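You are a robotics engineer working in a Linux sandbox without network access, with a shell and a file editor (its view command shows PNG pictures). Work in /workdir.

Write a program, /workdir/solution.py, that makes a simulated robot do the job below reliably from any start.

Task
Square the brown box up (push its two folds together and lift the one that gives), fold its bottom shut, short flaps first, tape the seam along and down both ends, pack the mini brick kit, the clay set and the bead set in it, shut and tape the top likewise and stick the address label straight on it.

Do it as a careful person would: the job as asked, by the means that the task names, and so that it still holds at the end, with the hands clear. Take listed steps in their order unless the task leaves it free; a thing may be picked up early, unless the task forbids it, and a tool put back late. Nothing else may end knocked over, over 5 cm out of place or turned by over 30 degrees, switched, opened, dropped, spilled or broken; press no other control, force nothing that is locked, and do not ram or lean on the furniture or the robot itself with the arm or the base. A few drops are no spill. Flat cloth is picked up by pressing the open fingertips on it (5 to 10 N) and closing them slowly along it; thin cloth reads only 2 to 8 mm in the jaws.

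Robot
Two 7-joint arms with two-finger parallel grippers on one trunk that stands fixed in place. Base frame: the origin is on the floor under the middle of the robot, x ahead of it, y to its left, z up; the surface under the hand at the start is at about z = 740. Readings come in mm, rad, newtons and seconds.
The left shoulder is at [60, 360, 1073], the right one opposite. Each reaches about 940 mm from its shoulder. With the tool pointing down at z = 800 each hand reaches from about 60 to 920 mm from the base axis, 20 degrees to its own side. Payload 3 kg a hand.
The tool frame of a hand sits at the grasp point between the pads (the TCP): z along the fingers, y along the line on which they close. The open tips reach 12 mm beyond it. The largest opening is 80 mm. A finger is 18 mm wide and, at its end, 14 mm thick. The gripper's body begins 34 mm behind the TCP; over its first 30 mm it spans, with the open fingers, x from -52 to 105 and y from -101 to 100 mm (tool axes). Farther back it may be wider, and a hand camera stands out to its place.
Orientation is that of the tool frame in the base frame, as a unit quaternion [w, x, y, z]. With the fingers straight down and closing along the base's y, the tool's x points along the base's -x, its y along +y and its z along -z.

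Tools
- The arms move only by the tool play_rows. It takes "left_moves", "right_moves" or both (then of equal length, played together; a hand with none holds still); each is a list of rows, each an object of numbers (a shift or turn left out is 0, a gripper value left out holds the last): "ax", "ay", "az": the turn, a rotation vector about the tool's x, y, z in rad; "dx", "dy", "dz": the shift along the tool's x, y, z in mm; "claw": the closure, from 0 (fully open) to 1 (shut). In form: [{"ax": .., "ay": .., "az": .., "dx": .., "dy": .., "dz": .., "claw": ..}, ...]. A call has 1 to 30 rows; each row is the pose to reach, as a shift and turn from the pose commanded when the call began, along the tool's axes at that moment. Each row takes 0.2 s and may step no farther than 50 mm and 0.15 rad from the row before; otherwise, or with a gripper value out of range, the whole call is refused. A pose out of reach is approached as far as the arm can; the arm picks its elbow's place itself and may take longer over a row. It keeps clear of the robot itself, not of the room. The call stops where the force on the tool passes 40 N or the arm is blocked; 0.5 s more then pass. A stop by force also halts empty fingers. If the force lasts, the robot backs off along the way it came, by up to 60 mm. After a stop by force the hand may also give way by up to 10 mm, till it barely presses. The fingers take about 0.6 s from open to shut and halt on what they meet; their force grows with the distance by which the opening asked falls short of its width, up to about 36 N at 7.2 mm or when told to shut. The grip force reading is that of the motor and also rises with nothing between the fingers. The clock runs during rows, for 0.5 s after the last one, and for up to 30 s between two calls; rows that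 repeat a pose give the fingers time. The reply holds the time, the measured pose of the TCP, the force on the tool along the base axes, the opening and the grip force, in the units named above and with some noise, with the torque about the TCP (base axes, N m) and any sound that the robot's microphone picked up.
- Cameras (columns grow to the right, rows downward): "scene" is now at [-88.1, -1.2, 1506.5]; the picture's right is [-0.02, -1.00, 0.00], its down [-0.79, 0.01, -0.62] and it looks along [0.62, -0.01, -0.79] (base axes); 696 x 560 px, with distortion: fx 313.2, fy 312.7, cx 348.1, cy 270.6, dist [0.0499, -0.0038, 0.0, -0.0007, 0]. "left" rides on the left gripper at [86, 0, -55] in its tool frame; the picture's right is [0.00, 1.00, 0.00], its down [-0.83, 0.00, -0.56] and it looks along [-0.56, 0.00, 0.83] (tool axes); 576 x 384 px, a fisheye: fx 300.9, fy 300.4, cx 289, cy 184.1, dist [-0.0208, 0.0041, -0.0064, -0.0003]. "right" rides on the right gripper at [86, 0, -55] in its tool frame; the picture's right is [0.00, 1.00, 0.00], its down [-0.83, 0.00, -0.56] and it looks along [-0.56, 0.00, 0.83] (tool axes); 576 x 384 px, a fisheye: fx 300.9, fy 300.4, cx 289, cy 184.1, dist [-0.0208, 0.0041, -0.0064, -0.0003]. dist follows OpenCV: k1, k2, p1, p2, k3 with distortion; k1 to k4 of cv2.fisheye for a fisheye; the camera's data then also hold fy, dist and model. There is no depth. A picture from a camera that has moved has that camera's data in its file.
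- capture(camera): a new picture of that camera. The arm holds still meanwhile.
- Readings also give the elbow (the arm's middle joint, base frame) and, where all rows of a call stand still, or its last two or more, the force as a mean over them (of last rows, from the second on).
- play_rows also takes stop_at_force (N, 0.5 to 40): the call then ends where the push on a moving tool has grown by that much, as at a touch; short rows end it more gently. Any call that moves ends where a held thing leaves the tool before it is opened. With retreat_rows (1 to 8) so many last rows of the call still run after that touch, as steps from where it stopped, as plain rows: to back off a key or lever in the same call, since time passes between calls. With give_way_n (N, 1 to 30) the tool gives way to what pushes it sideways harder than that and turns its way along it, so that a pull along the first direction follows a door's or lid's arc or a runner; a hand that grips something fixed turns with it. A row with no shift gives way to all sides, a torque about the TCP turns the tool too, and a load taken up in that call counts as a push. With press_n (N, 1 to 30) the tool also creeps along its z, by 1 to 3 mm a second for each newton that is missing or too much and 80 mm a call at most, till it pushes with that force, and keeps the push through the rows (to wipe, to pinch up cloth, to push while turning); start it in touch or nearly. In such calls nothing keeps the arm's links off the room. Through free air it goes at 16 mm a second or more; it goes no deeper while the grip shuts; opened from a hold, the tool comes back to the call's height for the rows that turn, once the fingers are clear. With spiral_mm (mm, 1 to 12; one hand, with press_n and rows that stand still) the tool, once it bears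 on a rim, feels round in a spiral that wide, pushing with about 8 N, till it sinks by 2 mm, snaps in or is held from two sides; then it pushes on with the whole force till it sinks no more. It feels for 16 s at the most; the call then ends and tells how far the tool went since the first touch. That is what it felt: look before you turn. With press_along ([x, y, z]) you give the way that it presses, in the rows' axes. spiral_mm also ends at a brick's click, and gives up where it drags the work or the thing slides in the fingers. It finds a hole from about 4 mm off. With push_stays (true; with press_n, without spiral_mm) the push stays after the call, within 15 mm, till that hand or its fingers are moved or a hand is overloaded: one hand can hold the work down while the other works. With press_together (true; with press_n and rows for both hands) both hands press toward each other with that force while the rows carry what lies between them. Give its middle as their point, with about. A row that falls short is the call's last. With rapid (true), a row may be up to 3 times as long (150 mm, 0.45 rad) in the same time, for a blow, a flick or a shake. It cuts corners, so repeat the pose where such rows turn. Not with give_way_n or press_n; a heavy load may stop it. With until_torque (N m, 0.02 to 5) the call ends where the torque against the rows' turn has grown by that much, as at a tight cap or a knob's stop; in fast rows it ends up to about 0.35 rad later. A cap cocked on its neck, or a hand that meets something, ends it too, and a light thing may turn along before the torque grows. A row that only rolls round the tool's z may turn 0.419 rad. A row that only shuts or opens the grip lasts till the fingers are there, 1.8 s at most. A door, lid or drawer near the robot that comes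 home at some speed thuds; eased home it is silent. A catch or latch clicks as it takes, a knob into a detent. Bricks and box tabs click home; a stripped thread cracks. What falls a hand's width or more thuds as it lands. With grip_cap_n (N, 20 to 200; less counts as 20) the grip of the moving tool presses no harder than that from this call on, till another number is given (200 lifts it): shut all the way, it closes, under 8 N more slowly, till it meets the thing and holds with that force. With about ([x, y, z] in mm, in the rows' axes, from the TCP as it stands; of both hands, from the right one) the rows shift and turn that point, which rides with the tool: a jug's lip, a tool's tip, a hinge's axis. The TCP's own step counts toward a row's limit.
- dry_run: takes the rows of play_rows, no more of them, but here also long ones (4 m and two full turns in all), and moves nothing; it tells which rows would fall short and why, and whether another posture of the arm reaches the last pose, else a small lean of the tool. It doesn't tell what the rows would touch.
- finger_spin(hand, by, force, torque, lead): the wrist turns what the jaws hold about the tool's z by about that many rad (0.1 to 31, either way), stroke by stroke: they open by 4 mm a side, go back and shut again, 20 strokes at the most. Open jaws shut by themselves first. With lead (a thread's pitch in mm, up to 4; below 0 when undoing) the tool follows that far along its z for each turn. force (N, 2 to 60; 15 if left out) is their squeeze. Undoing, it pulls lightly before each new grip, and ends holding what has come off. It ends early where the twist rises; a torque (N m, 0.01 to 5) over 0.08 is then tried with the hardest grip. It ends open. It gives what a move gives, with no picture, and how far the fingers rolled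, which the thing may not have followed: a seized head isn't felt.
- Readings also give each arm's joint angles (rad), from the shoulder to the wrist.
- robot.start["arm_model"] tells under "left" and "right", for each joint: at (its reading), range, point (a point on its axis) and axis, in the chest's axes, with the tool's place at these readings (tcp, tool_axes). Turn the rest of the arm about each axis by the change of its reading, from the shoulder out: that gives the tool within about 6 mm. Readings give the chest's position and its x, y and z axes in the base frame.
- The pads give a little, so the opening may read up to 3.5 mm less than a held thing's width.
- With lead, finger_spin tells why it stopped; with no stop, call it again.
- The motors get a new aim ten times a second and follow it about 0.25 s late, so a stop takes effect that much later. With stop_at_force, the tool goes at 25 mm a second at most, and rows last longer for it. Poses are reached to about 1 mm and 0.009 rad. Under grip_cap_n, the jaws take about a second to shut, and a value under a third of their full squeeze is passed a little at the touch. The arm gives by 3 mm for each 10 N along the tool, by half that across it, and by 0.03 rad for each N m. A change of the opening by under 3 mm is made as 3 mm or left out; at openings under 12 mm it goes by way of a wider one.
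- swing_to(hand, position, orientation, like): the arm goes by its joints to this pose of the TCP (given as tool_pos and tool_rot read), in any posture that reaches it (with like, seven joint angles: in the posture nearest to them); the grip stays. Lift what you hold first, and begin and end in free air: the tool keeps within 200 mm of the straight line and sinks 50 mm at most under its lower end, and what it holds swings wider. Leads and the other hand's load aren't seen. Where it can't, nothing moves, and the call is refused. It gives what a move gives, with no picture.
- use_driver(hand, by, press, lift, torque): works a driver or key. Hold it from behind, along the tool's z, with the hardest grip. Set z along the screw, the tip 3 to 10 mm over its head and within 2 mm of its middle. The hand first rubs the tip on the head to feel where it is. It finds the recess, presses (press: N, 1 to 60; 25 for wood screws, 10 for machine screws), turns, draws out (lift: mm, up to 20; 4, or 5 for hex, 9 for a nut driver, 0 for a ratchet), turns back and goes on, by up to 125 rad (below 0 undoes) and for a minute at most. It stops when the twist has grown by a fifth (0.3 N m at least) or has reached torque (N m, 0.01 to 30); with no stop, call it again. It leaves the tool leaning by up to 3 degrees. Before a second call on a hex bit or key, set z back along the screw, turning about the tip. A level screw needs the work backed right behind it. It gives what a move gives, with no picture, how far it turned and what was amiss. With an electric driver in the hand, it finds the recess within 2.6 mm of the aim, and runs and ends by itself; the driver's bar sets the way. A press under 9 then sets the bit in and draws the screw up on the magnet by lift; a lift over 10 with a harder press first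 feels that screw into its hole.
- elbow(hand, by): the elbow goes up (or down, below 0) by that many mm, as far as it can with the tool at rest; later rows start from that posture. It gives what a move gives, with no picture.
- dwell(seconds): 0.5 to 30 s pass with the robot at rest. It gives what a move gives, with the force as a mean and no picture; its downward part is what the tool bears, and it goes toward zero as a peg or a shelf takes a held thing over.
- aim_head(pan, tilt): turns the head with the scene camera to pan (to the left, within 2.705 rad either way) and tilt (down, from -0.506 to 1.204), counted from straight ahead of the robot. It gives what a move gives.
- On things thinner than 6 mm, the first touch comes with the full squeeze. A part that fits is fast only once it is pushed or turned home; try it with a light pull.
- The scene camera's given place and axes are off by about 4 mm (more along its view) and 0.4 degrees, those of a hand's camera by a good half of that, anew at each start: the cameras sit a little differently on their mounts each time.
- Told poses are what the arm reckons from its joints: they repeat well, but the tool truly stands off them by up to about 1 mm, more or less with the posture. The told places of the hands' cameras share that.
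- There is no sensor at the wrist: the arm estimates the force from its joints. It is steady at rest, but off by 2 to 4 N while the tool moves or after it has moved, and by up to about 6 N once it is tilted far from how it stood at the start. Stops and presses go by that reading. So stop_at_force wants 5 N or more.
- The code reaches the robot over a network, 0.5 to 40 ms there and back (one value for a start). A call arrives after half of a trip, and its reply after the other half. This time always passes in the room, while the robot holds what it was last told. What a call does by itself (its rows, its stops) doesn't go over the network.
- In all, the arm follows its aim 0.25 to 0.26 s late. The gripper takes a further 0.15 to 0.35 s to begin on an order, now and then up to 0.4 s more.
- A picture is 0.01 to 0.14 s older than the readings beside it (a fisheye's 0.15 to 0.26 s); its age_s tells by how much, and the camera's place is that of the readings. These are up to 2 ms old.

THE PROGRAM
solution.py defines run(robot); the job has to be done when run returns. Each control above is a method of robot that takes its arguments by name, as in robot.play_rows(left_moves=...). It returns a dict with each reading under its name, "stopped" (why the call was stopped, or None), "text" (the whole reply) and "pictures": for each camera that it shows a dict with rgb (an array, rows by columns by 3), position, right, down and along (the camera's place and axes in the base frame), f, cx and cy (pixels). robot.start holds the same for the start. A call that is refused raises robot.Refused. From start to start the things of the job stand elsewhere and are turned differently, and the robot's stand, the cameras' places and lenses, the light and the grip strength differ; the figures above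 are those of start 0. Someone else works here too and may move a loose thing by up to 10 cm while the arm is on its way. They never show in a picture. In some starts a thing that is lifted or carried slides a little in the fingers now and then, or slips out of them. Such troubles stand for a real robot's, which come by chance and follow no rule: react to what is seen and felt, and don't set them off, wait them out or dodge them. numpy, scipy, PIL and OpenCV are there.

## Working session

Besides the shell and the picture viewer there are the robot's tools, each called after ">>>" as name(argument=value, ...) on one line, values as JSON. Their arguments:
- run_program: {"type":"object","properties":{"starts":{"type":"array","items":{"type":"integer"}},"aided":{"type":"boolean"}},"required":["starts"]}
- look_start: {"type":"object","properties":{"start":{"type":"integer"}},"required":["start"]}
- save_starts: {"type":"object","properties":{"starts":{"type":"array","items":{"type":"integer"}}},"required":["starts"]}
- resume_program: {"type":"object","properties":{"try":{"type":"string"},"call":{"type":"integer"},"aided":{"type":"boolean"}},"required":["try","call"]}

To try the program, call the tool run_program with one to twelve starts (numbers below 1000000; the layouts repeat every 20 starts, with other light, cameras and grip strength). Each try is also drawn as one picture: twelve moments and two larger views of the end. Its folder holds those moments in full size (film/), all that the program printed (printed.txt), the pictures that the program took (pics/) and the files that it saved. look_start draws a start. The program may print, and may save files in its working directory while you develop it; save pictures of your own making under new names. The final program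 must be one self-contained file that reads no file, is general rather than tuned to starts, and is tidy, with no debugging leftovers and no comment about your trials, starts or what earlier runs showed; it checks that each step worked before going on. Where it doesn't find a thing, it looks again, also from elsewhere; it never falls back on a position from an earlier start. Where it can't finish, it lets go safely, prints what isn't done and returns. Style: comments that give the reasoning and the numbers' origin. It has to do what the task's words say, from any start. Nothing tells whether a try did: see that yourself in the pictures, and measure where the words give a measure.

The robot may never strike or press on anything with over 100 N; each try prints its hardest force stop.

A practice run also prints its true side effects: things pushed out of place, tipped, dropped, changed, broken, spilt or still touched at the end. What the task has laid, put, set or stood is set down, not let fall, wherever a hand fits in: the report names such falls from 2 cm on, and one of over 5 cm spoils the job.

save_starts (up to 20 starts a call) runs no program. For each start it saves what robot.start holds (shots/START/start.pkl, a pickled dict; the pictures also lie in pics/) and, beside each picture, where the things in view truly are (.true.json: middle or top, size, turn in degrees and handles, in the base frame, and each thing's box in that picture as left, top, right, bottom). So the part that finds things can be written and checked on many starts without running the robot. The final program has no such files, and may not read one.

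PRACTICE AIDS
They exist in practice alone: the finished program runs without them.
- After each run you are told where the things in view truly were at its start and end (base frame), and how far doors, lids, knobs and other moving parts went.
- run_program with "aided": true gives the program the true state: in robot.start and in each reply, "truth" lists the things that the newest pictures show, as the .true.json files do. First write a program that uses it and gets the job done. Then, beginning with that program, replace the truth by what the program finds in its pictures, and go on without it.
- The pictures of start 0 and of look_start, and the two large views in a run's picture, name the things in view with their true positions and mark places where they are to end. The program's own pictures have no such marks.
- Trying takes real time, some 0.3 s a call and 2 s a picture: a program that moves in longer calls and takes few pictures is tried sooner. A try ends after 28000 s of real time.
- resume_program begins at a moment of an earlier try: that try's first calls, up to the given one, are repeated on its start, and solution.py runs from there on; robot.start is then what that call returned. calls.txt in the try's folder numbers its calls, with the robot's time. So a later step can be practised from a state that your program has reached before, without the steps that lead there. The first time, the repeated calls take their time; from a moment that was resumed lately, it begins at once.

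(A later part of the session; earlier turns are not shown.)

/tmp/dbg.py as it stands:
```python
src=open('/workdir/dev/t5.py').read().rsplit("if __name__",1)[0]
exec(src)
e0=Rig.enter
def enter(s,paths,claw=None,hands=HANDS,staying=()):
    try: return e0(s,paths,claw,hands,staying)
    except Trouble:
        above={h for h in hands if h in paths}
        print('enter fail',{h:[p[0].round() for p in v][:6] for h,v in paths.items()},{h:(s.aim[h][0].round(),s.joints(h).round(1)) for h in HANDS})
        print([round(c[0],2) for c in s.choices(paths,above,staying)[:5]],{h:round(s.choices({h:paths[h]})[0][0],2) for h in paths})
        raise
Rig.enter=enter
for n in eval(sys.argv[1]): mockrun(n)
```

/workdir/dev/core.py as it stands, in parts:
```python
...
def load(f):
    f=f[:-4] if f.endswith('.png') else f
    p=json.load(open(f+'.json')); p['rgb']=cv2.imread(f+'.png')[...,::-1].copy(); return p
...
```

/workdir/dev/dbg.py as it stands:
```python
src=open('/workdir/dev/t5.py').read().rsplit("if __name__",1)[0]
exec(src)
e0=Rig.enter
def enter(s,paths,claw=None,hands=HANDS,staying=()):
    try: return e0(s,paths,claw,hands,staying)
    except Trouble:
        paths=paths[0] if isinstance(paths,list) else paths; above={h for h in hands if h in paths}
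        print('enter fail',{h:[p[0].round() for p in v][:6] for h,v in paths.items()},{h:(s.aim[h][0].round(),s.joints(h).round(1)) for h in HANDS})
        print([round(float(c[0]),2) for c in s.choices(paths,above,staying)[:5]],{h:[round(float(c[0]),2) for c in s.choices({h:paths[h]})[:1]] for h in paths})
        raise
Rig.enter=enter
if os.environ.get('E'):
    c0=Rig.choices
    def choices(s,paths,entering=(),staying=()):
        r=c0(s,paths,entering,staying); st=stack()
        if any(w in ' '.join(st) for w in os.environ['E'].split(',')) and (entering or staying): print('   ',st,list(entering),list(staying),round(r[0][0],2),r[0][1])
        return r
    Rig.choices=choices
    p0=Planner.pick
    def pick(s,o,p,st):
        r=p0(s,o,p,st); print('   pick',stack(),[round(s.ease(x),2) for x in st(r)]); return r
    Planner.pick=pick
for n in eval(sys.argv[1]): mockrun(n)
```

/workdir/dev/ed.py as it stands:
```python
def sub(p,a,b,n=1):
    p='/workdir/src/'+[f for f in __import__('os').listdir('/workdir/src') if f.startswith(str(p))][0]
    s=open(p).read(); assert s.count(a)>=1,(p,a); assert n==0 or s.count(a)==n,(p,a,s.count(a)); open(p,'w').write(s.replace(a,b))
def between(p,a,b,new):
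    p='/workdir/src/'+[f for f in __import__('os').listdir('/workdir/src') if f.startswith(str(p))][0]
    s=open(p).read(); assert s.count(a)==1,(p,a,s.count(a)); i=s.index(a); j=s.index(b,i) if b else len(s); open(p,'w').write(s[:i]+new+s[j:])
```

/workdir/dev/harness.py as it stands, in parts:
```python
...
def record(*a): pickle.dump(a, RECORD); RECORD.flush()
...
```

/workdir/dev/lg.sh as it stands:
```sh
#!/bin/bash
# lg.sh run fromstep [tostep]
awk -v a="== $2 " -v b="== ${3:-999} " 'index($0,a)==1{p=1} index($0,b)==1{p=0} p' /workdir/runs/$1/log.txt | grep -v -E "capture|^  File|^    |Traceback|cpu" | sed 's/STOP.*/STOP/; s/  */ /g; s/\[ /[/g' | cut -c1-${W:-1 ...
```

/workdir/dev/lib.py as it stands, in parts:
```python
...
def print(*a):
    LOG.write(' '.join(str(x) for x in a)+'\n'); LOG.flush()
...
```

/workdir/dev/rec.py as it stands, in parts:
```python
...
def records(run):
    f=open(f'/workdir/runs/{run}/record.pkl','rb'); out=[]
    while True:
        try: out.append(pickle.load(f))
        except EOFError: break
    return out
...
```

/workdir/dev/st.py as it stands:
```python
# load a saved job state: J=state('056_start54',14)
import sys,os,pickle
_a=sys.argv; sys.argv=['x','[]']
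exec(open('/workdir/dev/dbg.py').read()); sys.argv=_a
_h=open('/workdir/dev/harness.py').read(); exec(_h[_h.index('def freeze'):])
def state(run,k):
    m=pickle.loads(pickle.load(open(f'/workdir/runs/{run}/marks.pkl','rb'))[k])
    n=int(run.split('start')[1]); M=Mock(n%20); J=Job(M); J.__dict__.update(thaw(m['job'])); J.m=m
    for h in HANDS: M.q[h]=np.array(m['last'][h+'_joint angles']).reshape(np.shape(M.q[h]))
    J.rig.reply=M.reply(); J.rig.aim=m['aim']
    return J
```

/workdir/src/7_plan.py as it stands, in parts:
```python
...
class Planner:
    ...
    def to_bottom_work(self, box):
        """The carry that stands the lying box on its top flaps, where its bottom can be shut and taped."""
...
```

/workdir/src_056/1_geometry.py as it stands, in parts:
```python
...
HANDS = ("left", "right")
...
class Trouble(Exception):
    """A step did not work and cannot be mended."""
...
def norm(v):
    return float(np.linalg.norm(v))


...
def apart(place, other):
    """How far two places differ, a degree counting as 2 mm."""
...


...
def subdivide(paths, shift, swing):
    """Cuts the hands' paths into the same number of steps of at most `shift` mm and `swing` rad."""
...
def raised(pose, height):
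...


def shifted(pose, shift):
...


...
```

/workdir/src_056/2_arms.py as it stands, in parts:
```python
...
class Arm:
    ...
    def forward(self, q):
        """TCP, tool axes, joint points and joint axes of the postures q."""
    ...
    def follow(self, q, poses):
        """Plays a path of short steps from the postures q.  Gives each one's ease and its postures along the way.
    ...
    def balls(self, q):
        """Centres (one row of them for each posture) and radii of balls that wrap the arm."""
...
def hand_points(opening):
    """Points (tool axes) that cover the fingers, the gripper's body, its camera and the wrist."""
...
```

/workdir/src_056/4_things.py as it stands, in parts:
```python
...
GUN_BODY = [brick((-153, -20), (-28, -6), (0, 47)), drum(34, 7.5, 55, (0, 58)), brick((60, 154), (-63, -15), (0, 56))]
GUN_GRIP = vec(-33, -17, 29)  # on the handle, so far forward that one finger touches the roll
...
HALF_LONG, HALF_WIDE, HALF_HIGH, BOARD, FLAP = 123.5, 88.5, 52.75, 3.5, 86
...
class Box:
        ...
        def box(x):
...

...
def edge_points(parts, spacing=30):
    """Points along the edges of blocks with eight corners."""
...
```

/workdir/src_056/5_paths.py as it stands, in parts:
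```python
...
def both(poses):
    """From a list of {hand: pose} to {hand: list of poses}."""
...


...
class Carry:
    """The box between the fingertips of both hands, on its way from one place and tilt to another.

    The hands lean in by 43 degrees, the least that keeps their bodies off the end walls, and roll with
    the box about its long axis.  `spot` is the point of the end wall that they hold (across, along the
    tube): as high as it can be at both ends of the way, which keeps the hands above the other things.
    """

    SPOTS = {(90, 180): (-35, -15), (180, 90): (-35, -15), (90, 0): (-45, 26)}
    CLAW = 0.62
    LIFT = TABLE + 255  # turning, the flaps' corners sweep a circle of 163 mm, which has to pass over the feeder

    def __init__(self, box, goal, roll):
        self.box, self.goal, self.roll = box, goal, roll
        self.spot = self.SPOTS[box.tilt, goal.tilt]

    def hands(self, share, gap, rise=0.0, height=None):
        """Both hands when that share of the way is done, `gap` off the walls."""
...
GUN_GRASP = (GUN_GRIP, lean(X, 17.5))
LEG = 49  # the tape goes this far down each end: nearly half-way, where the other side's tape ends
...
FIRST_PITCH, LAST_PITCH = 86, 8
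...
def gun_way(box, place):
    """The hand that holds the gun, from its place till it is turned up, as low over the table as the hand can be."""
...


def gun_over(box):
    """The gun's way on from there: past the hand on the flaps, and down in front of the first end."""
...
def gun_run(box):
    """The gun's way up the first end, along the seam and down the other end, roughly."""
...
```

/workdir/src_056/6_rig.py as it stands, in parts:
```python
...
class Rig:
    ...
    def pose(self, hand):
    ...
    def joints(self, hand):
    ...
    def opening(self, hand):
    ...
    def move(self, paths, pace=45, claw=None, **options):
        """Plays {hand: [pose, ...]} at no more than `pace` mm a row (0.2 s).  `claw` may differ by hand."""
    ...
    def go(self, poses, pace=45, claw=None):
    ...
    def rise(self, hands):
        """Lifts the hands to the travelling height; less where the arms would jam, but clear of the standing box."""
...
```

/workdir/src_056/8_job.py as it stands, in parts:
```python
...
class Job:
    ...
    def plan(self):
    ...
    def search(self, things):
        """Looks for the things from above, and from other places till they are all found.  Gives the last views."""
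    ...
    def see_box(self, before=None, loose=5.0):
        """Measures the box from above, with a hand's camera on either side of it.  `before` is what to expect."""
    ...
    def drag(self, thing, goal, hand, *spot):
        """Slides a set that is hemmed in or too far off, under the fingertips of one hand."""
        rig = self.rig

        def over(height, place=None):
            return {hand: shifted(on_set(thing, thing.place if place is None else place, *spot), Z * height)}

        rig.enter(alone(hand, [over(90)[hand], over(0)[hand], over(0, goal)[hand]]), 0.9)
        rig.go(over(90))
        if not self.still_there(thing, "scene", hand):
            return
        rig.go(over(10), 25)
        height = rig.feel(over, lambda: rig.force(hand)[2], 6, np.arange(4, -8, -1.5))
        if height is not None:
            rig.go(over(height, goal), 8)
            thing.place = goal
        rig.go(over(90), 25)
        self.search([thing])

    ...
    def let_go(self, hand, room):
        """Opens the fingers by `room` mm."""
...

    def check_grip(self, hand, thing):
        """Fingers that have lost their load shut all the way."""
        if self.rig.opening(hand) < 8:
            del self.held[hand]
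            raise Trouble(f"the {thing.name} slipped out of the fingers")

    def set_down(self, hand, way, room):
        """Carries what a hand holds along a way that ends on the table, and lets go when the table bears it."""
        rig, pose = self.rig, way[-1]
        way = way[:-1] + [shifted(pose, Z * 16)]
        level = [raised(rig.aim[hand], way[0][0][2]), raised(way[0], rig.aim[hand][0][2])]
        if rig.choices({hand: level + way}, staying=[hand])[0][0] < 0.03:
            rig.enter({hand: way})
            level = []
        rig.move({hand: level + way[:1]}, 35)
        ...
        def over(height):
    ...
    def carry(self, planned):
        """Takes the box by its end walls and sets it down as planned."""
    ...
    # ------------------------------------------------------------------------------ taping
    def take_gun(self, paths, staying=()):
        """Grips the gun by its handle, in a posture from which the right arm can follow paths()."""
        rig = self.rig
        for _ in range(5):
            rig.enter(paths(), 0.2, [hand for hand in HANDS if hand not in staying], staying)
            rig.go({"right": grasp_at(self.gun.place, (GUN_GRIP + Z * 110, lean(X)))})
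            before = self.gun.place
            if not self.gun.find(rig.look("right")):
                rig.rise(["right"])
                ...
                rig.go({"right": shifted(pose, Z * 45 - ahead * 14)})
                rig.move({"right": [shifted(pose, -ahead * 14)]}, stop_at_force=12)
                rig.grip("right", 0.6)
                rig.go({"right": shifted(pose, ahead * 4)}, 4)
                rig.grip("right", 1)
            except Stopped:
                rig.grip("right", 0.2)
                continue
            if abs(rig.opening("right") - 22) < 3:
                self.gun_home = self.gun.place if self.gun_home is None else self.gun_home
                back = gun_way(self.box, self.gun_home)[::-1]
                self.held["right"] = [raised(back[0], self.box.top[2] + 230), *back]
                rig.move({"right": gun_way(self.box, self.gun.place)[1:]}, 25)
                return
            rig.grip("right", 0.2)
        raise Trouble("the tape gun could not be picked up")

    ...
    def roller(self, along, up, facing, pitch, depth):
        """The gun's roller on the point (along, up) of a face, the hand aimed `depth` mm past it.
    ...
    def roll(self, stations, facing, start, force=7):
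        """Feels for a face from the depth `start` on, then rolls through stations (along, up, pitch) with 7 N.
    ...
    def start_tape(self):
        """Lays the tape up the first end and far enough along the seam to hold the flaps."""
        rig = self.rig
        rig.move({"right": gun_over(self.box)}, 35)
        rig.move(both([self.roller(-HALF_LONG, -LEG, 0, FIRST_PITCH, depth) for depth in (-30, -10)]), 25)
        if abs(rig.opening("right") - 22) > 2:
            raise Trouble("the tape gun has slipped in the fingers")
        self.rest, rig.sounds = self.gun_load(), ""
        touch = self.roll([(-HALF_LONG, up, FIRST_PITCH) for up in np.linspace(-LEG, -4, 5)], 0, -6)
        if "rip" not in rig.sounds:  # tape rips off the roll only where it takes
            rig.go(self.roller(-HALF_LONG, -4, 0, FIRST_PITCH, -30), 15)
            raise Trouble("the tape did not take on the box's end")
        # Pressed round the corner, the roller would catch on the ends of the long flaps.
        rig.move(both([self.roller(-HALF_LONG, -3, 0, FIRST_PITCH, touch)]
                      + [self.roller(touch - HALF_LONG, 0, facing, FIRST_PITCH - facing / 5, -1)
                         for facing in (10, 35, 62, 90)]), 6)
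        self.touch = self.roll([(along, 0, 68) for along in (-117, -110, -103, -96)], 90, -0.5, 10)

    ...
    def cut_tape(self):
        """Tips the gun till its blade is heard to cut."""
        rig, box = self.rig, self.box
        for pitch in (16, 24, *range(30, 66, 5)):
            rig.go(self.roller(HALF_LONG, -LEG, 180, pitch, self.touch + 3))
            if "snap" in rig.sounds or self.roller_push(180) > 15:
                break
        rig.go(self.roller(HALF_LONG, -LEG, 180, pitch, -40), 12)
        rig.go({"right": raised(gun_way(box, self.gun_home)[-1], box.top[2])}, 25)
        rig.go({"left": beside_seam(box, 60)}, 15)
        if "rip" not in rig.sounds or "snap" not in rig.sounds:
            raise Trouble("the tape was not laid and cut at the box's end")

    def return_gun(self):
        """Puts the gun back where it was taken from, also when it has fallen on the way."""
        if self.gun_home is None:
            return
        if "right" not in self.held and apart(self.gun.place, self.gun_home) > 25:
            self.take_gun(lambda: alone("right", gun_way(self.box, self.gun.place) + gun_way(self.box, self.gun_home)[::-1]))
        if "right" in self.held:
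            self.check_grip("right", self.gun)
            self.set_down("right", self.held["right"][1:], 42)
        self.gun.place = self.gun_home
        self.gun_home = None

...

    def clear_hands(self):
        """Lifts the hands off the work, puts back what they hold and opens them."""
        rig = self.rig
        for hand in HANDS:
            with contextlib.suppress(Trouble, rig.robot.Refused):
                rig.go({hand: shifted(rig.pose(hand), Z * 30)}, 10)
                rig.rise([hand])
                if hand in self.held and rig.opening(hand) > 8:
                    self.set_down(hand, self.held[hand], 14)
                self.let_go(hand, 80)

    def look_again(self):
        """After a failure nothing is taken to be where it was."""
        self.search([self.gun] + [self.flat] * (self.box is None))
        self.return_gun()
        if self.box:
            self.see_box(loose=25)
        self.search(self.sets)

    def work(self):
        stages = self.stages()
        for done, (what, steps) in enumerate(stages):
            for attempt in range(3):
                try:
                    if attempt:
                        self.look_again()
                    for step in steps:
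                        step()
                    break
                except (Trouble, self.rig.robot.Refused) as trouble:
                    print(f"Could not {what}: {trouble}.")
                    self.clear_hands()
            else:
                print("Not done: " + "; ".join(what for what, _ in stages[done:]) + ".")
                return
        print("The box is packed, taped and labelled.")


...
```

```bash
cd /workdir; cat > /tmp/b.py <<'E'
exec(open('/workdir/dev/st.py').read())
import glob
gp=(np.vstack([edge_points([GUN_BODY[0],GUN_BODY[2]],15),GUN_BODY[1]])-GUN_GRASP[0])@GUN_GRASP[1]
for run in sorted(glob.glob('/workdir/runs/05[56]_start*')):
  run=run.split('/')[-1]; o=run
  for k in (8,23):
    try: J=state(run,k)
    except KeyError: continue
    rig=J.rig; path=[rig.aim['right']]+gun_over(J.box)+gun_run(J.box)[:3]
    steps=subdivide({'h':path},15,.1)['h']
    c,r=rig.arms['left'].balls(rig.joints('left'))
    p,R=rig.pose('left'); lh=p+hand_points(80)@R.T
    d=np.array([(cdist(p+gp@R.T,c[0])-r).min(0) for p,R in steps]); i,j=np.unravel_index(d.argmin(),d.shape)
    d2=np.array([cdist(p+gp@R.T,lh).min() for p,R in steps])
    o+=f' | ball {d.min():.0f} #{j} at {i}/{len(steps)} hand {d2.min():.0f} at {d2.argmin()}'
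  print(o)
E
OMP_NUM_THREADS=1 python /tmp/b.py
```

```text
055_start25 | ball -2 #9 at 61/68 hand 29 at 39
055_start27 | ball 25 #14 at 33/68 hand 30 at 38 | ball 26 #14 at 28/63 hand 26 at 33
055_start33 | ball -3 #9 at 61/68 hand 30 at 40 | ball 25 #14 at 28/63 hand 26 at 33
055_start35 | ball -5 #9 at 61/68 hand 28 at 39 | ball 25 #14 at 28/63 hand 26 at 33
055_start41 | ball 27 #14 at 33/68 hand 30 at 38 | ball 25 #14 at 28/63 hand 25 at 33
055_start42 | ball -13 #9 at 57/68 hand 26 at 39
055_start43 | ball -3 #9 at 61/68 hand 29 at 40 | ball 26 #14 at 28/63 hand 27 at 33
055_start44 | ball 21 #14 at 33/68 hand 24 at 39 | ball 22 #14 at 28/63 hand 25 at 33
055_start48 | ball 1 #9 at 61/68 hand 31 at 38 | ball 26 #14 at 28/63 hand 27 at 33
055_start49 | ball -3 #9 at 57/68 hand 30 at 38 | ball 26 #14 at 28/63 hand 27 at 33
055_start57 | ball -4 #9 at 57/68 hand 29 at 39 | ball 25 #14 at 28/63 hand 25 at 33
055_start59 | ball -6 #9 at 58/68 hand 26 at 38 | ball 25 #14 at 28/63 hand 26 at 33
056_start25 | ball -1 #9 at 61/68 hand 29 at 40 | ball 25 #14 at 28/63 hand 27 at 33
056_start35 | ball -5 #9 at 57/68 hand 29 at 39 | ball 24 #14 at 28/63 hand 25 at 33
056_start40 | ball 26 #14 at 33/68 hand 30 at 38 | ball 26 #14 at 28/63 hand 27 at 33
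056_start42 | ball -10 #9 at 57/68 hand 28 at 39 | ball 24 #14 at 28/63 hand 26 at 33
056_start46 | ball -4 #9 at 57/68 hand 28 at 39
056_start50 | ball -4 #9 at 57/68 hand 30 at 38 | ball 24 #14 at 28/63 hand 27 at 34
056_start51 | ball -7 #9 at 57/68 hand 26 at 39
056_start52 | ball -5 #9 at 57/68 hand 28 at 40 | ball 25 #14 at 28/63 hand 25 at 33
056_start54 | ball 25 #14 at 33/68 hand 29 at 38
056_start56 | ball -6 #9 at 57/68 hand 27 at 38 | ball 25 #14 at 28/63 hand 25 at 33
056_start58 | ball 1 #9 at 61/68 hand 25 at 39 | ball 3 #8 at 45/63 hand 24 at 33
056_start79 | ball 2 #9 at 61/68 hand 30 at 38 | ball -9 #9 at 54/63 hand 28 at 33
```

View /workdir/runs/056_start46/film/07_215s.png

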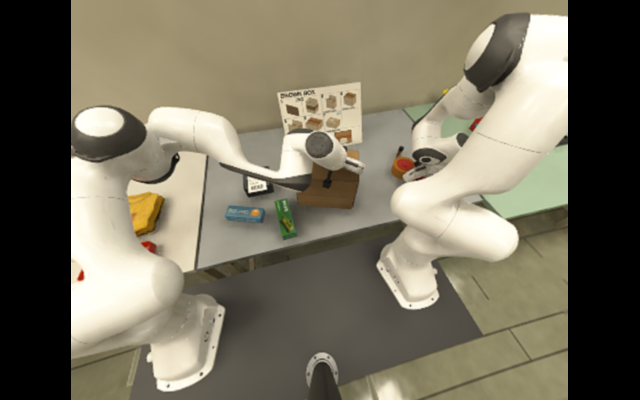

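```bash
cd /workdir; cat > /tmp/b.py <<'E'
exec(open('/workdir/dev/st.py').read())
np.set_printoptions(suppress=True,precision=2,linewidth=200)
gp=(np.vstack([edge_points([GUN_BODY[0],GUN_BODY[2]],15),GUN_BODY[1]])-GUN_GRASP[0])@GUN_GRASP[1]
for run,k in (('056_start46',8),('055_start42',8),('056_start42',8),('056_start51',8),('056_start40',8),('056_start79',23),('056_start50',23)):
    J=state(run,k)
    rig=J.rig; path=[rig.aim['right']]+gun_over(J.box)+gun_run(J.box)[:3]
    steps=subdivide({'h':path},15,.1)['h']; q=rig.joints('left')
    c,r=rig.arms['left'].balls(q); _,_,pts,ax=rig.arms['left'].forward(q)
    print(run,J.box.place,q,'elbow',pts[0,3].round(),'wrist',pts[0,5].round(),'ax5',ax[0,5],'ax4',ax[0,4])
    for i,(p,R) in enumerate(steps):
        P=p+gp@R.T; d=cdist(P,c[0])-r; a,b=np.unravel_index(d.argmin(),d.shape)
        if d.min()<12 and i%2: print('   ',i,round(d.min()),b,P[a].round(),'gun pt',(GUN_GRASP[1]@gp[a]+GUN_GRIP).round(),c[0,b].round(),'tcp',p.round())
E
OMP_NUM_THREADS=1 python /tmp/b.py
```

```text
056_start46 [ 437.79 -179.86   70.78] [[-0.14  1.25  1.44  1.98 -1.99  1.05  1.3 ]] elbow [ 371.  322. 1163.] wrist [ 368.  -64. 1089.] ax5 [ 0.74 -0.32  0.6 ] ax4 [0.21 0.95 0.24]
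    47 9 8 [ 459. -107. 1108.] gun pt [ -5. -31.  -0.] [ 394.  -75. 1110.] tcp [ 482. -130. 1136.]
    49 4 8 [ 459.  -92. 1115.] gun pt [-20. -28.   0.] [ 394.  -75. 1110.] tcp [ 486. -103. 1132.]
    51 3 8 [ 459.  -76. 1123.] gun pt [-35. -28.   0.] [ 394.  -75. 1110.] tcp [ 490.  -76. 1128.]
    53 6 9 [ 480.   -1. 1127.] gun pt [-19.  22.   0.] [ 416.   25. 1136.] tcp [ 494.  -49. 1124.]
    55 2 9 [ 473.   -6. 1138.] gun pt [-50.  -6.   0.] [ 416.   25. 1136.] tcp [ 498.  -22. 1119.]
    57 -4 9 [ 471.    4. 1131.] gun pt [-50. -28.   0.] [ 416.   25. 1136.] tcp [ 502.    5. 1115.]
    59 -3 9 [ 469.   -3. 1131.] gun pt [-79. -28.  -0.] [ 416.   25. 1136.] tcp [ 501.    1. 1086.]
    61 -4 9 [ 474.   11. 1132.] gun pt [-109.   -6.    0.] [ 416.   25. 1136.] tcp [ 499.   -4. 1056.]
    63 1 9 [ 464.  -17. 1132.] gun pt [-109.   -6.    0.] [ 416.   25. 1136.] tcp [ 489.  -32. 1056.]
    65 0 9 [ 464.  -15. 1127.] gun pt [-79.  -6.  -0.] [ 416.   25. 1136.] tcp [ 489.  -32. 1081.]
    67 -1 9 [ 465.  -14. 1137.] gun pt [-64.  -6.   0.] [ 416.   25. 1136.] tcp [ 489.  -32. 1105.]
055_start42 [ 418.77 -155.     71.76] [[-0.22  1.22  1.46  2.1  -2.    1.07  1.36]] elbow [ 371.  346. 1173.] wrist [ 352.  -38. 1093.] ax5 [ 0.71 -0.36  0.61] ax4 [0.25 0.93 0.26]
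    47 6 8 [ 439.  -82. 1108.] gun pt [ -5. -31.  -0.] [ 377.  -50. 1114.] tcp [ 462. -105. 1136.]
    49 1 8 [ 438.  -67. 1115.] gun pt [-20. -28.   0.] [ 377.  -50. 1114.] tcp [ 465.  -77. 1132.]
    51 -1 8 [ 438.  -51. 1123.] gun pt [-35. -28.   0.] [ 377.  -50. 1114.] tcp [ 469.  -50. 1128.]
    53 -1 9 [ 458.   25. 1127.] gun pt [-19.  22.   0.] [ 403.   48. 1142.] tcp [ 473.  -23. 1124.]
    55 -7 9 [ 451.   20. 1138.] gun pt [-50.  -6.   0.] [ 403.   48. 1142.] tcp [ 476.    4. 1119.]
    57 -13 9 [ 449.   28. 1146.] gun pt [-64. -28.   0.] [ 403.   48. 1142.] tcp [ 480.   31. 1115.]
    59 -12 9 [ 453.   42. 1147.] gun pt [-94.  -6.   0.] [ 403.   48. 1142.] tcp [ 479.   27. 1086.]
    61 -13 9 [ 451.   35. 1147.] gun pt [-123.   -6.    0.] [ 403.   48. 1142.] tcp [ 477.   22. 1056.]
    63 -6 9 [ 442.    7. 1147.] gun pt [-123.   -6.    0.] [ 403.   48. 1142.] tcp [ 468.   -7. 1056.]
    65 -8 9 [ 442.    9. 1142.] gun pt [-94.  -6.   0.] [ 403.   48. 1142.] tcp [ 468.   -7. 1081.]
    67 -8 9 [ 443.   11. 1137.] gun pt [-64.  -6.   0.] [ 403.   48. 1142.] tcp [ 468.   -7. 1105.]
056_start42 [ 419.08 -154.69   71.04] [[-0.22  1.22  1.46  2.1  -2.    1.07  1.36]] elbow [ 371.  346. 1173.] wrist [ 351.  -39. 1093.] ax5 [ 0.71 -0.36  0.61] ax4 [0.25 0.93 0.26]
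    47 8 8 [ 440.  -81. 1108.] gun pt [ -5. -31.  -0.] [ 376.  -51. 1115.] tcp [ 463. -105. 1136.]
    49 3 8 [ 440.  -67. 1115.] gun pt [-20. -28.   0.] [ 376.  -51. 1115.] tcp [ 467.  -78. 1132.]
    51 2 8 [ 440.  -51. 1123.] gun pt [-35. -28.   0.] [ 376.  -51. 1115.] tcp [ 471.  -51. 1128.]
    53 1 9 [ 461.   25. 1127.] gun pt [-19.  22.   0.] [ 402.   47. 1142.] tcp [ 475.  -23. 1124.]
    55 -5 9 [ 454.   19. 1138.] gun pt [-50.  -6.   0.] [ 402.   47. 1142.] tcp [ 479.    4. 1119.]
    57 -10 9 [ 451.   28. 1146.] gun pt [-64. -28.   0.] [ 402.   47. 1142.] tcp [ 483.   31. 1115.]
    59 -9 9 [ 449.   21. 1146.] gun pt [-94. -28.   0.] [ 402.   47. 1142.] tcp [ 481.   26. 1086.]
    61 -10 9 [ 454.   35. 1147.] gun pt [-123.   -6.    0.] [ 402.   47. 1142.] tcp [ 480.   21. 1056.]
    63 -5 9 [ 444.    7. 1147.] gun pt [-123.   -6.    0.] [ 402.   47. 1142.] tcp [ 470.   -7. 1056.]
    65 -6 9 [ 445.    9. 1142.] gun pt [-94.  -6.   0.] [ 402.   47. 1142.] tcp [ 470.   -7. 1081.]
    67 -7 9 [ 445.   11. 1137.] gun pt [-64.  -6.   0.] [ 402.   47. 1142.] tcp [ 470.   -7. 1105.]
056_start51 [ 433.46 -180.71   71.58] [[-0.14  1.23  1.44  1.99 -1.98  1.05  1.33]] elbow [ 370.  321. 1168.] wrist [ 365.  -64. 1092.] ax5 [ 0.73 -0.33  0.6 ] ax4 [0.21 0.94 0.25]
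    47 8 8 [ 454. -107. 1108.] gun pt [ -5. -31.  -0.] [ 390.  -75. 1113.] tcp [ 477. -130. 1136.]
    49 2 8 [ 453.  -93. 1115.] gun pt [-20. -28.   0.] [ 390.  -75. 1113.] tcp [ 480. -103. 1132.]
    51 1 8 [ 453.  -76. 1123.] gun pt [-35. -28.   0.] [ 390.  -75. 1113.] tcp [ 484.  -76. 1128.]
    53 4 9 [ 473.   -1. 1127.] gun pt [-19.  22.   0.] [ 413.   24. 1140.] tcp [ 488.  -49. 1124.]
    55 -1 9 [ 466.   -6. 1138.] gun pt [-50.  -6.   0.] [ 413.   24. 1140.] tcp [ 492.  -22. 1119.]
    57 -7 9 [ 464.    2. 1146.] gun pt [-64. -28.   0.] [ 413.   24. 1140.] tcp [ 495.    5. 1115.]
    59 -6 9 [ 462.   -5. 1146.] gun pt [-94. -28.   0.] [ 413.   24. 1140.] tcp [ 494.    1. 1086.]
    61 -7 9 [ 466.   10. 1147.] gun pt [-123.   -6.    0.] [ 413.   24. 1140.] tcp [ 492.   -4. 1056.]
    63 -2 9 [ 457.  -18. 1132.] gun pt [-109.   -6.    0.] [ 413.   24. 1140.] tcp [ 483.  -32. 1056.]
    65 -2 9 [ 457.  -17. 1142.] gun pt [-94.  -6.   0.] [ 413.   24. 1140.] tcp [ 483.  -32. 1081.]
    67 -3 9 [ 458.  -15. 1137.] gun pt [-64.  -6.   0.] [ 413.   24. 1140.] tcp [ 483.  -32. 1105.]
056_start40 [ 442.94 -182.02   70.94] [[-1.49 -0.55  2.55  2.08  0.43 -0.02  0.07]] elbow [  87.  134. 1307.] wrist [ 279.  -90. 1048.] ax5 [0.7  0.71 0.04] ax4 [-0.46  0.41  0.79]
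056_start79 [ 429.13 -151.9    68.93] [[-0.16  1.25  1.28  2.05 -2.14  0.96  1.45]] elbow [ 376.  330. 1149.] wrist [ 367.  -39. 1014.] ax5 [ 0.66 -0.43  0.62] ax4 [0.23 0.9  0.38]
    41 8 8 [ 453.  -85. 1033.] gun pt [-14. -20.   0.] [ 390.  -54. 1036.] tcp [ 475. -110. 1045.]
    43 2 8 [ 451.  -77. 1034.] gun pt [-20. -28.   0.] [ 390.  -54. 1036.] tcp [ 477.  -90. 1051.]
    45 -1 8 [ 452.  -62. 1041.] gun pt [-35. -28.   0.] [ 390.  -54. 1036.] tcp [ 482.  -63. 1047.]
    47 3 8 [ 454.  -42. 1051.] gun pt [-50. -28.   0.] [ 390.  -54. 1036.] tcp [ 487.  -36. 1042.]
    49 2 9 [ 465.    1. 1071.] gun pt [-64.  -6.   0.] [ 414.   40. 1076.] tcp [ 492.   -9. 1038.]
    51 -5 9 [ 464.   11. 1078.] gun pt [-79. -28.  -0.] [ 414.   40. 1076.] tcp [ 497.   18. 1034.]
    53 -8 9 [ 466.   25. 1077.] gun pt [-94. -28.   0.] [ 414.   40. 1076.] tcp [ 499.   29. 1017.]
    55 -9 9 [ 464.   19. 1077.] gun pt [-123.  -28.    0.] [ 414.   40. 1076.] tcp [497.  24. 988.]
    57 -9 9 [ 465.   22. 1079.] gun pt [-138.   -6.    0.] [ 414.   40. 1076.] tcp [491.   8. 973.]
    59 -7 9 [ 460.    9. 1076.] gun pt [-123.   -6.    0.] [ 414.   40. 1076.] tcp [485.  -6. 985.]
    61 -7 9 [ 461.   11. 1071.] gun pt [-94.  -6.   0.] [ 414.   40. 1076.] tcp [ 485.   -6. 1010.]
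056_start50 [ 423.23 -151.34   69.38] [[-1.61 -0.64  2.63  2.19  0.01 -0.23  0.48]] elbow [ 109.  116. 1284.] wrist [291. -39. 972.] ax5 [0.86 0.43 0.29] ax4 [-0.41  0.21  0.89]
```

```bash
cd /workdir; cat > /tmp/b.py <<'E'
exec(open('/workdir/dev/st.py').read())
np.set_printoptions(suppress=True,precision=2,linewidth=200)
import glob
def recs(run):
    f=open(f'/workdir/runs/{run}/record.pkl','rb')
    while True:
        try: yield pickle.load(f)
        except EOFError: return
for run in sorted(glob.glob('/workdir/runs/056_start*')):
    run=run.split('/')[-1]
    J=state(run,8); rig=J.rig
    path=[rig.aim['right']]+gun_over(J.box); steps=subdivide({'h':path},35,.14)['h']
    e,tr=rig.arms['right'].follow(rig.joints('right'),steps)
    q0=rig.joints('right')[0]; out=[]
    R=[r for r in recs(run) if r[0]=='rows']
    for i,r in enumerate(R):
        if np.abs(np.array(r[2]['right'][0])-q0).max()<1e-3 and 'right_moves' in r[1]:
            out=[(len(x[1]['right_moves']),np.array(x[2]['right'][1]), np.abs(np.array(x[2]['left'][1])-x[2]['left'][0]).max().round(3)) for x in R[i:i+2]]; break
    print(run,len(steps),'ease',e,'q0',q0,'model',tr[-1,0],'max step',np.abs(np.diff(tr[:,0],axis=0)).max().round(2)); print('      ',out[0] if out[0][0]>=len(steps)-1 else out[1])
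E
OMP_NUM_THREADS=1 python /tmp/b.py; for r in 25 40 42 46 51 54; do W=110 dev/lg.sh 056_start$r 8 9 | head -3; done
```

```text
056_start25 33 ease [0.27] q0 [-1.51  1.46  1.13  1.58 -0.3   2.43 -0.84] model [-0.31  0.84  1.04  1.41  0.41  1.89  1.09] max step 0.14
       (2, array([-0.31,  0.84,  1.04,  1.41,  0.41,  1.89,  1.09]), np.float64(0.002))
056_start35 33 ease [0.28] q0 [-1.48  1.45  1.12  1.56 -0.3   2.43 -0.86] model [-0.3   0.84  1.03  1.4   0.41  1.9   1.09] max step 0.14
       (2, array([-0.29,  0.83,  1.02,  1.4 ,  0.42,  1.9 ,  1.08]), np.float64(0.002))
056_start40 33 ease [0.5] q0 [-0.78  0.9   0.22  1.6   0.    2.3  -1.65] model [0.13 0.64 0.36 1.32 0.74 2.08 0.88] max step 0.16
       (2, array([0.13, 0.64, 0.36, 1.32, 0.74, 2.07, 0.87]), np.float64(0.002))
056_start42 33 ease [0.29] q0 [-1.57  1.44  1.13  1.74 -0.29  2.33 -0.81] model [-0.28  0.85  1.07  1.44  0.41  1.83  1.12] max step 0.14
       (2, array([-0.28,  0.84,  1.06,  1.44,  0.42,  1.83,  1.11]), np.float64(0.002))
056_start46 33 ease [0.5] q0 [-0.7   0.87  0.12  1.64  0.03  2.28 -1.71] model [0.19 0.61 0.28 1.34 0.78 2.08 0.85] max step 0.15
       (2, array([0.17, 0.61, 0.3 , 1.35, 0.77, 2.08, 0.85]), np.float64(0.001))
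056_start50 33 ease [0.5] q0 [-0.6   0.81  0.05  1.75  0.08  2.22 -1.74] model [0.26 0.62 0.24 1.33 0.83 2.06 0.88] max step 0.16
       (2, array([0.26, 0.62, 0.24, 1.33, 0.83, 2.06, 0.87]), np.float64(0.002))
056_start51 33 ease [0.28] q0 [-1.5   1.45  1.12  1.59 -0.29  2.41 -0.85] model [-0.29  0.84  1.04  1.41  0.41  1.89  1.09] max step 0.14
       (2, array([-0.29,  0.83,  1.02,  1.42,  0.42,  1.89,  1.08]), np.float64(0.014))
056_start52 33 ease [0.5] q0 [-0.72  0.88  0.15  1.62  0.01  2.29 -1.7 ] model [0.17 0.6  0.31 1.37 0.76 2.08 0.85] max step 0.15
       (2, array([0.16, 0.6 , 0.32, 1.36, 0.76, 2.08, 0.85]), np.float64(0.002))
056_start54 33 ease [0.29] q0 [-1.48  1.44  1.11  1.56 -0.29  2.42 -0.86] model [-0.28  0.85  1.02  1.37  0.41  1.91  1.09] max step 0.14
       (2, array([-0.28,  0.85,  1.01,  1.37,  0.42,  1.91,  1.09]), np.float64(0.001))
056_start56 33 ease [0.28] q0 [-1.52  1.44  1.12  1.61 -0.3   2.4  -0.85] model [-0.3   0.84  1.04  1.41  0.41  1.88  1.09] max step 0.14
       (2, array([-0.29,  0.82,  1.02,  1.42,  0.43,  1.88,  1.07]), np.float64(0.002))
056_start58 33 ease [0.5] q0 [-0.66  0.92  0.05  1.52  0.02  2.35 -1.76] model [0.23 0.6  0.16 1.33 0.8  2.15 0.8 ] max step 0.15
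       (2, array([0.2 , 0.61, 0.2 , 1.33, 0.79, 2.14, 0.81]), np.float64(0.002))
056_start79 33 ease [0.27] q0 [-1.48  1.45  1.12  1.55 -0.3   2.42 -0.86] model [-0.28  0.86  1.02  1.35  0.4   1.91  1.1 ] max step 0.14
       (2, array([-0.28,  0.86,  1.02,  1.35,  0.4 ,  1.92,  1.09]), np.float64(0.002))
== 8 start_tape (call 171, 204s)
 #172 211s start_tape L[415 -229 943] F[-2 1 17] w79.6 R[495 -40 1120] F[1 2 -4] w21.8 gun@[-27 17 10] y73 t91
 #173 212s start_tape L[416 -229 943] F[-1 1 17] w79.6 R[501 -2 1115] F[1 1 -5] w21.8 gun@[-27 17 10] y79 t91 
== 8 start_tape (call 146, 181s)
 #147 188s start_tape L[422 -227 941] F[2 0 18] w79.9 R[501 -35 1122] F[1 -1 -3] w21.9 T[0.2 -0.4 -0.2] gun@[-
 #148 188s start_tape L[422 -227 941] F[1 1 18] w79.9 R[507 4 1115] F[2 0 -3] w21.9 gun@[-28 17 10] y73 t90 g3
== 8 start_tape (call 194, 235s)
 #195 242s start_tape L[400 -199 943] F[0 4 19] w80.0 R[477 -8 1121] F[-1 -2 -7] w21.9 T[-0. 0.7 -0.1] gun@[-3
 #196 243s start_tape L[400 -199 943] F[0 3 19] w80.0 R[483 31 1115] F[0 -2 -6] w21.9 T[-0.1 0.5 0. ] gun@[-31
== 8 start_tape (call 189, 220s)
 #190 227s start_tape L[418 -226 943] F[-2 0 20] w80.0 R[496 -33 1121] F[0 2 -6] w24.4 T[0.4 0.1 0.5] gun@[-26
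 #191 228s start_tape L[418 -226 943] F[-2 1 20] w80.0 R[502 5 1115] F[0 2 -5] w24.4 T[0.3 -0.1 0.6] gun@[-25 
== 8 start_tape (call 147, 183s)
 #148 189s start_tape L[416 -224 943] F[0 -3 18] w80.0 T[0.1 0.4 -0.3] R[490 -33 1121] F[1 0 -5] w21.9 gun@[-2
 #149 190s start_tape L[416 -224 943] F[1 1 16] w80.0 T[0. 0.5 -0.1] R[495 6 1115] F[0 0 -5] w21.9 gun@[-28 18
== 8 start_tape (call 151, 193s)
 #152 200s start_tape L[420 -230 943] F[-1 -1 19] w80.0 R[500 -37 1121] F[1 -1 -5] w22.0 gun@[-28 17 9] y72 t9
 #153 202s start_tape L[420 -230 943] F[-1 0 19] w80.0 R[506 2 1115] F[0 0 -6] w22.0 gun@[-28 17 9] y74 t90 g3
```

```bash
cd /workdir; for r in runs/05[56]_start*; do awk '/^== (10|25) /{p=1;n=0;m=0} /^== (11|26) /{if(p) printf "%d/%d ", n,m; p=0} p&&/ roll /{m++; if(m<=14 && /rip/) n++}' $r/log.txt; done; echo; grep -h -E "take_gun.*gun@" runs/05[456]_start*/log.txt | sed 's/.*R\[[^]]*\] F\[[^]]*\] \(w[0-9.]*\).*/\1/' | sort | uniq -c;  W=150 dev/lg.sh 056_start40 10 11 | cut -c1-20,60-200
```

```text
10/32 11/24 11/27 10/30 10/33 10/31 10/29 11/27 10/28 11/30 11/29 10/27 11/29 11/28 10/28 10/29 10/28 10/31 11/28 11/27 10/28 10/27 10/31 10/31 11/31 10/30 11/27 11/27 10/28 10/31 11/28 11/27 11/28 10/30 10/31 10/30 10/28 10/28 11/23 11/25 10/30 11/29 
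      3 w0.0
     17 w21.8
     19 w21.9
      3 w22.0
      8 w22.1
== 10 finish_tape (c
 #180 218s roll L[381110] F[2 0 4] w22.1 T[0.5 -0.4 -0.1] gun@[-28 18 9] y71 t90 g33 
 #181 219s roll L[381110] F[2 0 4] w22.1 T[0.5 -0.4 -0.1] gun@[-28 18 9] y71 t90 g32 
 #182 220s roll L[391109] F[3 2 2] w22.1 T[0.7 -0.2 0. ] gun@[-28 18 9] y70 t90 g32 | heard: rip 
 #183 221s roll L[391106] F[2 3 4] w22.1 T[0.7 -0.3 0.1] gun@[-28 19 10] y71 t90 g32 | heard: rip 
 #184 222s roll L[391104] F[1 1 6] w22.1 T[0.7 -0.5 0.1] gun@[-28 18 10] y70 t90 g32 | heard: rip 
 #185 224s roll L[391101] F[2 1 5] w22.1 T[0.7 -0.5 -0. ] gun@[-28 18 10] y71 t90 g32 | heard: rip 
 #186 225s roll L[391098] F[2 2 3] w22.1 T[0.7 -0.4 -0.1] gun@[-28 18 9] y70 t90 g32 | heard: rip 
 #187 226s roll L[381095] F[2 2 4] w22.1 T[0.9 -0.5 0. ] gun@[-28 18 9] y71 t90 g32 | heard: rip 
 #188 227s roll L[381091] F[3 2 5] w22.1 T[0.8 -0.6 0.1] gun@[-28 19 9] y70 t90 g33 | heard: rip 
 #189 228s roll L[381088] F[2 0 5] w22.1 T[1. -0.5 -0. ] gun@[-28 19 9] y70 t90 g32 | heard: rip 
 #190 229s roll L[381083] F[3 0 4] w22.1 T[1.1 -0.5 -0.1] gun@[-28 18 9] y71 t90 g32 
 #191 230s roll L[381079] F[2 2 6] w22.1 T[1.1 -0.7 0. ] gun@[-28 19 10] y70 t90 g32 | heard: rip 
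 #192 231s roll L[381074] F[3 2 5] w22.1 T[1.1 -0.6 0. ] gun@[-28 18 9] y70 t90 g32 | heard: rip 
 #193 232s roll L[381069] F[1 1 5] w22.1 T[1.1 -0.5 0. ] gun@[-28 18 10] y71 t90 g32 | heard: rip 
 #194 238s finish_ta3 -473 976] F[0 0 -2] w21.9 T[0.1 -0.5 -0. ] gun@[-29 18 10] y70 t90 g32 
 #195 239s roll L[39976] F[1 -2 -3] w21.9 T[0.1 -0.4 -0.2] gun@[-29 18 9] y70 t90 g32 
 #196 240s roll L[39976] F[1 -1 -4] w21.9 gun@[-29 18 9] y70 t90 g32 
 #197 240s roll L[39976] F[1 0 -4] w21.9 gun@[-29 18 9] y70 t90 g32 
 #198 241s roll L[39976] F[-1 -4 -3] w21.9 gun@[-28 18 9] y70 t90 g32 
 #199 242s roll L[39976] F[-2 -6 -3] w21.9 gun@[-29 18 10] y70 t90 g32 | heard: rip 
 #200 242s roll L[39976] F[-1 -5 -3] w21.9 gun@[-29 17 10] y70 t90 g32 
 #201 243s roll L[39966] F[-1 -6 -2] w21.9 gun@[-29 18 9] y70 t90 g32 | heard: rip 
 #202 244s roll L[39966] F[0 -4 -3] w21.9 gun@[-29 18 10] y70 t90 g32 
 #203 245s roll L[39966] F[0 -5 -2] w21.9 T[-0.3 -0.3 -0. ] gun@[-28 18 10] y70 t90 g32 
 #204 246s roll L[39966] F[0 -6 -3] w21.9 gun@[-28 17 10] y70 t90 g32 
 #205 246s roll L[39957] F[-1 -8 -2] w21.9 gun@[-29 18 9] y70 t90 g32 
 #206 248s roll L[39947] F[0 -5 -3] w21.9 gun@[-29 18 9] y70 t90 g32 
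 #207 248s roll L[39937] F[0 -6 -2] w21.9 gun@[-29 18 10] y70 t90 g32 | heard: rip box[359 -152 876] y-109 w88 
```

```bash
cd /workdir; PYTHONPATH=dev python - <<'E'
from ed import *
sub(8,'''    def check_grip(self, hand, thing):
        """Fingers that have lost their load shut all the way."""
        if self.rig.opening(hand) < 8:
            del self.held[hand]
            raise Trouble(f"the {thing.name} slipped out of the fingers")
''','''    def check_grip(self, hand, thing):
        """Fingers that have lost their load shut all the way."""
        if self.rig.opening(hand) < 8:
            del self.held[hand]
            raise Trouble(f"the {thing.name} slipped out of the fingers")

    def put_back(self, hand, room):
        """Takes what a hand holds back the way it came, from the nearest pose of that way on."""
        way = self.held[hand]
        nearest = np.argmin([norm(position - self.rig.aim[hand][0]) for position, _ in way])
        if way[nearest:-3]:
            self.rig.move({hand: way[nearest:-3]}, 35)
        self.set_down(hand, way[-3:], room)
''')
sub(8,'''            if abs(rig.opening("right") - 22) < 3:
                self.gun_home = self.gun.place if self.gun_home is None else self.gun_home
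                back = gun_way(self.box, self.gun_home)[::-1]
                self.held["right"] = [raised(back[0], self.box.top[2] + 230), *back]
''','''            if self.gun_seated():
                self.gun_home = self.gun.place if self.gun_home is None else self.gun_home
                self.held["right"] = (gun_way(self.box, self.gun_home) + gun_over(self.box))[::-1]
''')
sub(8,'''    def take_gun(self, paths, staying=()):''','''    def gun_seated(self):
        """The handle reads 22 mm in the jaws, and more when it has turned or slid in them."""
        return abs(self.rig.opening("right") - 22) < 1.2

    def take_gun(self, paths, staying=()):''')
sub(8,'''        rig.move({"right": gun_over(self.box)}, 35)
        rig.move(both([self.roller(-HALF_LONG, -LEG, 0, FIRST_PITCH, depth) for depth in (-30, -10)]), 25)
        if abs(rig.opening("right") - 22) > 2:
            raise Trouble("the tape gun has slipped in the fingers")
        self.rest''','''        over = gun_over(self.box)
        down = [self.roller(-HALF_LONG, -LEG, 0, FIRST_PITCH, depth)["right"] for depth in (-30, -10)]
        for way, pace in ((over[:1], 35), (over[1:], 35), (down, 25)):
            rig.move({"right": way}, pace)
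            if not self.gun_seated():
                raise Trouble("the tape gun has slipped in the fingers")
        self.rest''')
sub(8,'''        rig = self.rig
        touch = self.roll([(along, 0, np.interp(along, (-96, 118), (68, 40))) for along in np.linspace(-96, 118, 13)],
                          90, self.touch + 2, 9)
''','''        rig = self.rig
        rig.sounds = ""
        touch = self.roll([(along, 0, np.interp(along, (-96, 118), (68, 40))) for along in np.linspace(-96, 118, 13)],
                          90, self.touch + 2, 9)
        self.seam_taped = rig.sounds.count("rip") >= 8  # of the 10 or 11 that the seam's length makes
''')
sub(8,'''        if "rip" not in rig.sounds or "snap" not in rig.sounds:
            raise Trouble("the tape was not laid and cut at the box's end")''','''        if not (self.seam_taped and "rip" in rig.sounds and "snap" in rig.sounds):
            raise Trouble("the tape was not laid all the way and cut")''')
sub(8,'''            self.set_down("right", self.held["right"][1:], 42)''','''            self.put_back("right", 42)''')
between(8,'    def clear_hands(self):','    def work(self):','''    def clear_hands(self):
        """Puts back what a hand holds, while the other keeps still; then lifts the hands off the work and opens them."""
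        rig = self.rig
        for hand in sorted(HANDS, key=lambda hand: hand not in self.held):
            with contextlib.suppress(Trouble, rig.robot.Refused):
                rig.go({hand: shifted(rig.pose(hand), Z * 30)}, 10)
            for _ in range(2):
                with contextlib.suppress(Trouble, rig.robot.Refused):
                    if hand in self.held and rig.opening(hand) > 8:
                        self.put_back(hand, 42)
                    rig.rise([hand])
                    self.let_go(hand, 80)
                    break

    def look_again(self):
        """After a failure nothing is taken to be where it was."""
        self.search([self.gun] + [self.flat] * (self.box is None))
        before = self.box
        if before:
            self.see_box(loose=25)
        self.return_gun()
        self.search(self.sets)
        if before and before.tilt == 180 and apart(before.place, self.box.place) > 30:
            self.carry(self.plan.to_bottom_work(self.box))

''')
sub(5,'''    SPOTS = {(90, 180): (-35, -15), (180, 90): (-35, -15), (90, 0): (-45, 26)}
''','')
sub(5,'''        self.spot = self.SPOTS[box.tilt, goal.tilt]''','''        self.spot = (-45, 26) if goal.tilt == 0 else (-35, -15)''')
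E
grep -n "self.touch\|self.rest" src/8_job.py | head -20
```

```text
530:        normal, change = self.box.u * cosd(facing) + Z * sind(facing), self.gun_load() - self.rest
569:        self.rest, rig.sounds = self.gun_load(), ""
578:        self.touch = self.roll([(along, 0, 68) for along in (-117, -110, -103, -96)], 90, -0.5, 10)
591:                          90, self.touch + 2, 9)
596:        self.rest = self.gun_load()
600:            self.touch = self.roll([(HALF_LONG, up, LAST_PITCH) for up in np.linspace(-20, -LEG, 4)], 180, touch + 1, force)
608:            rig.go(self.roller(HALF_LONG, -LEG, 180, pitch, self.touch + 3))
```

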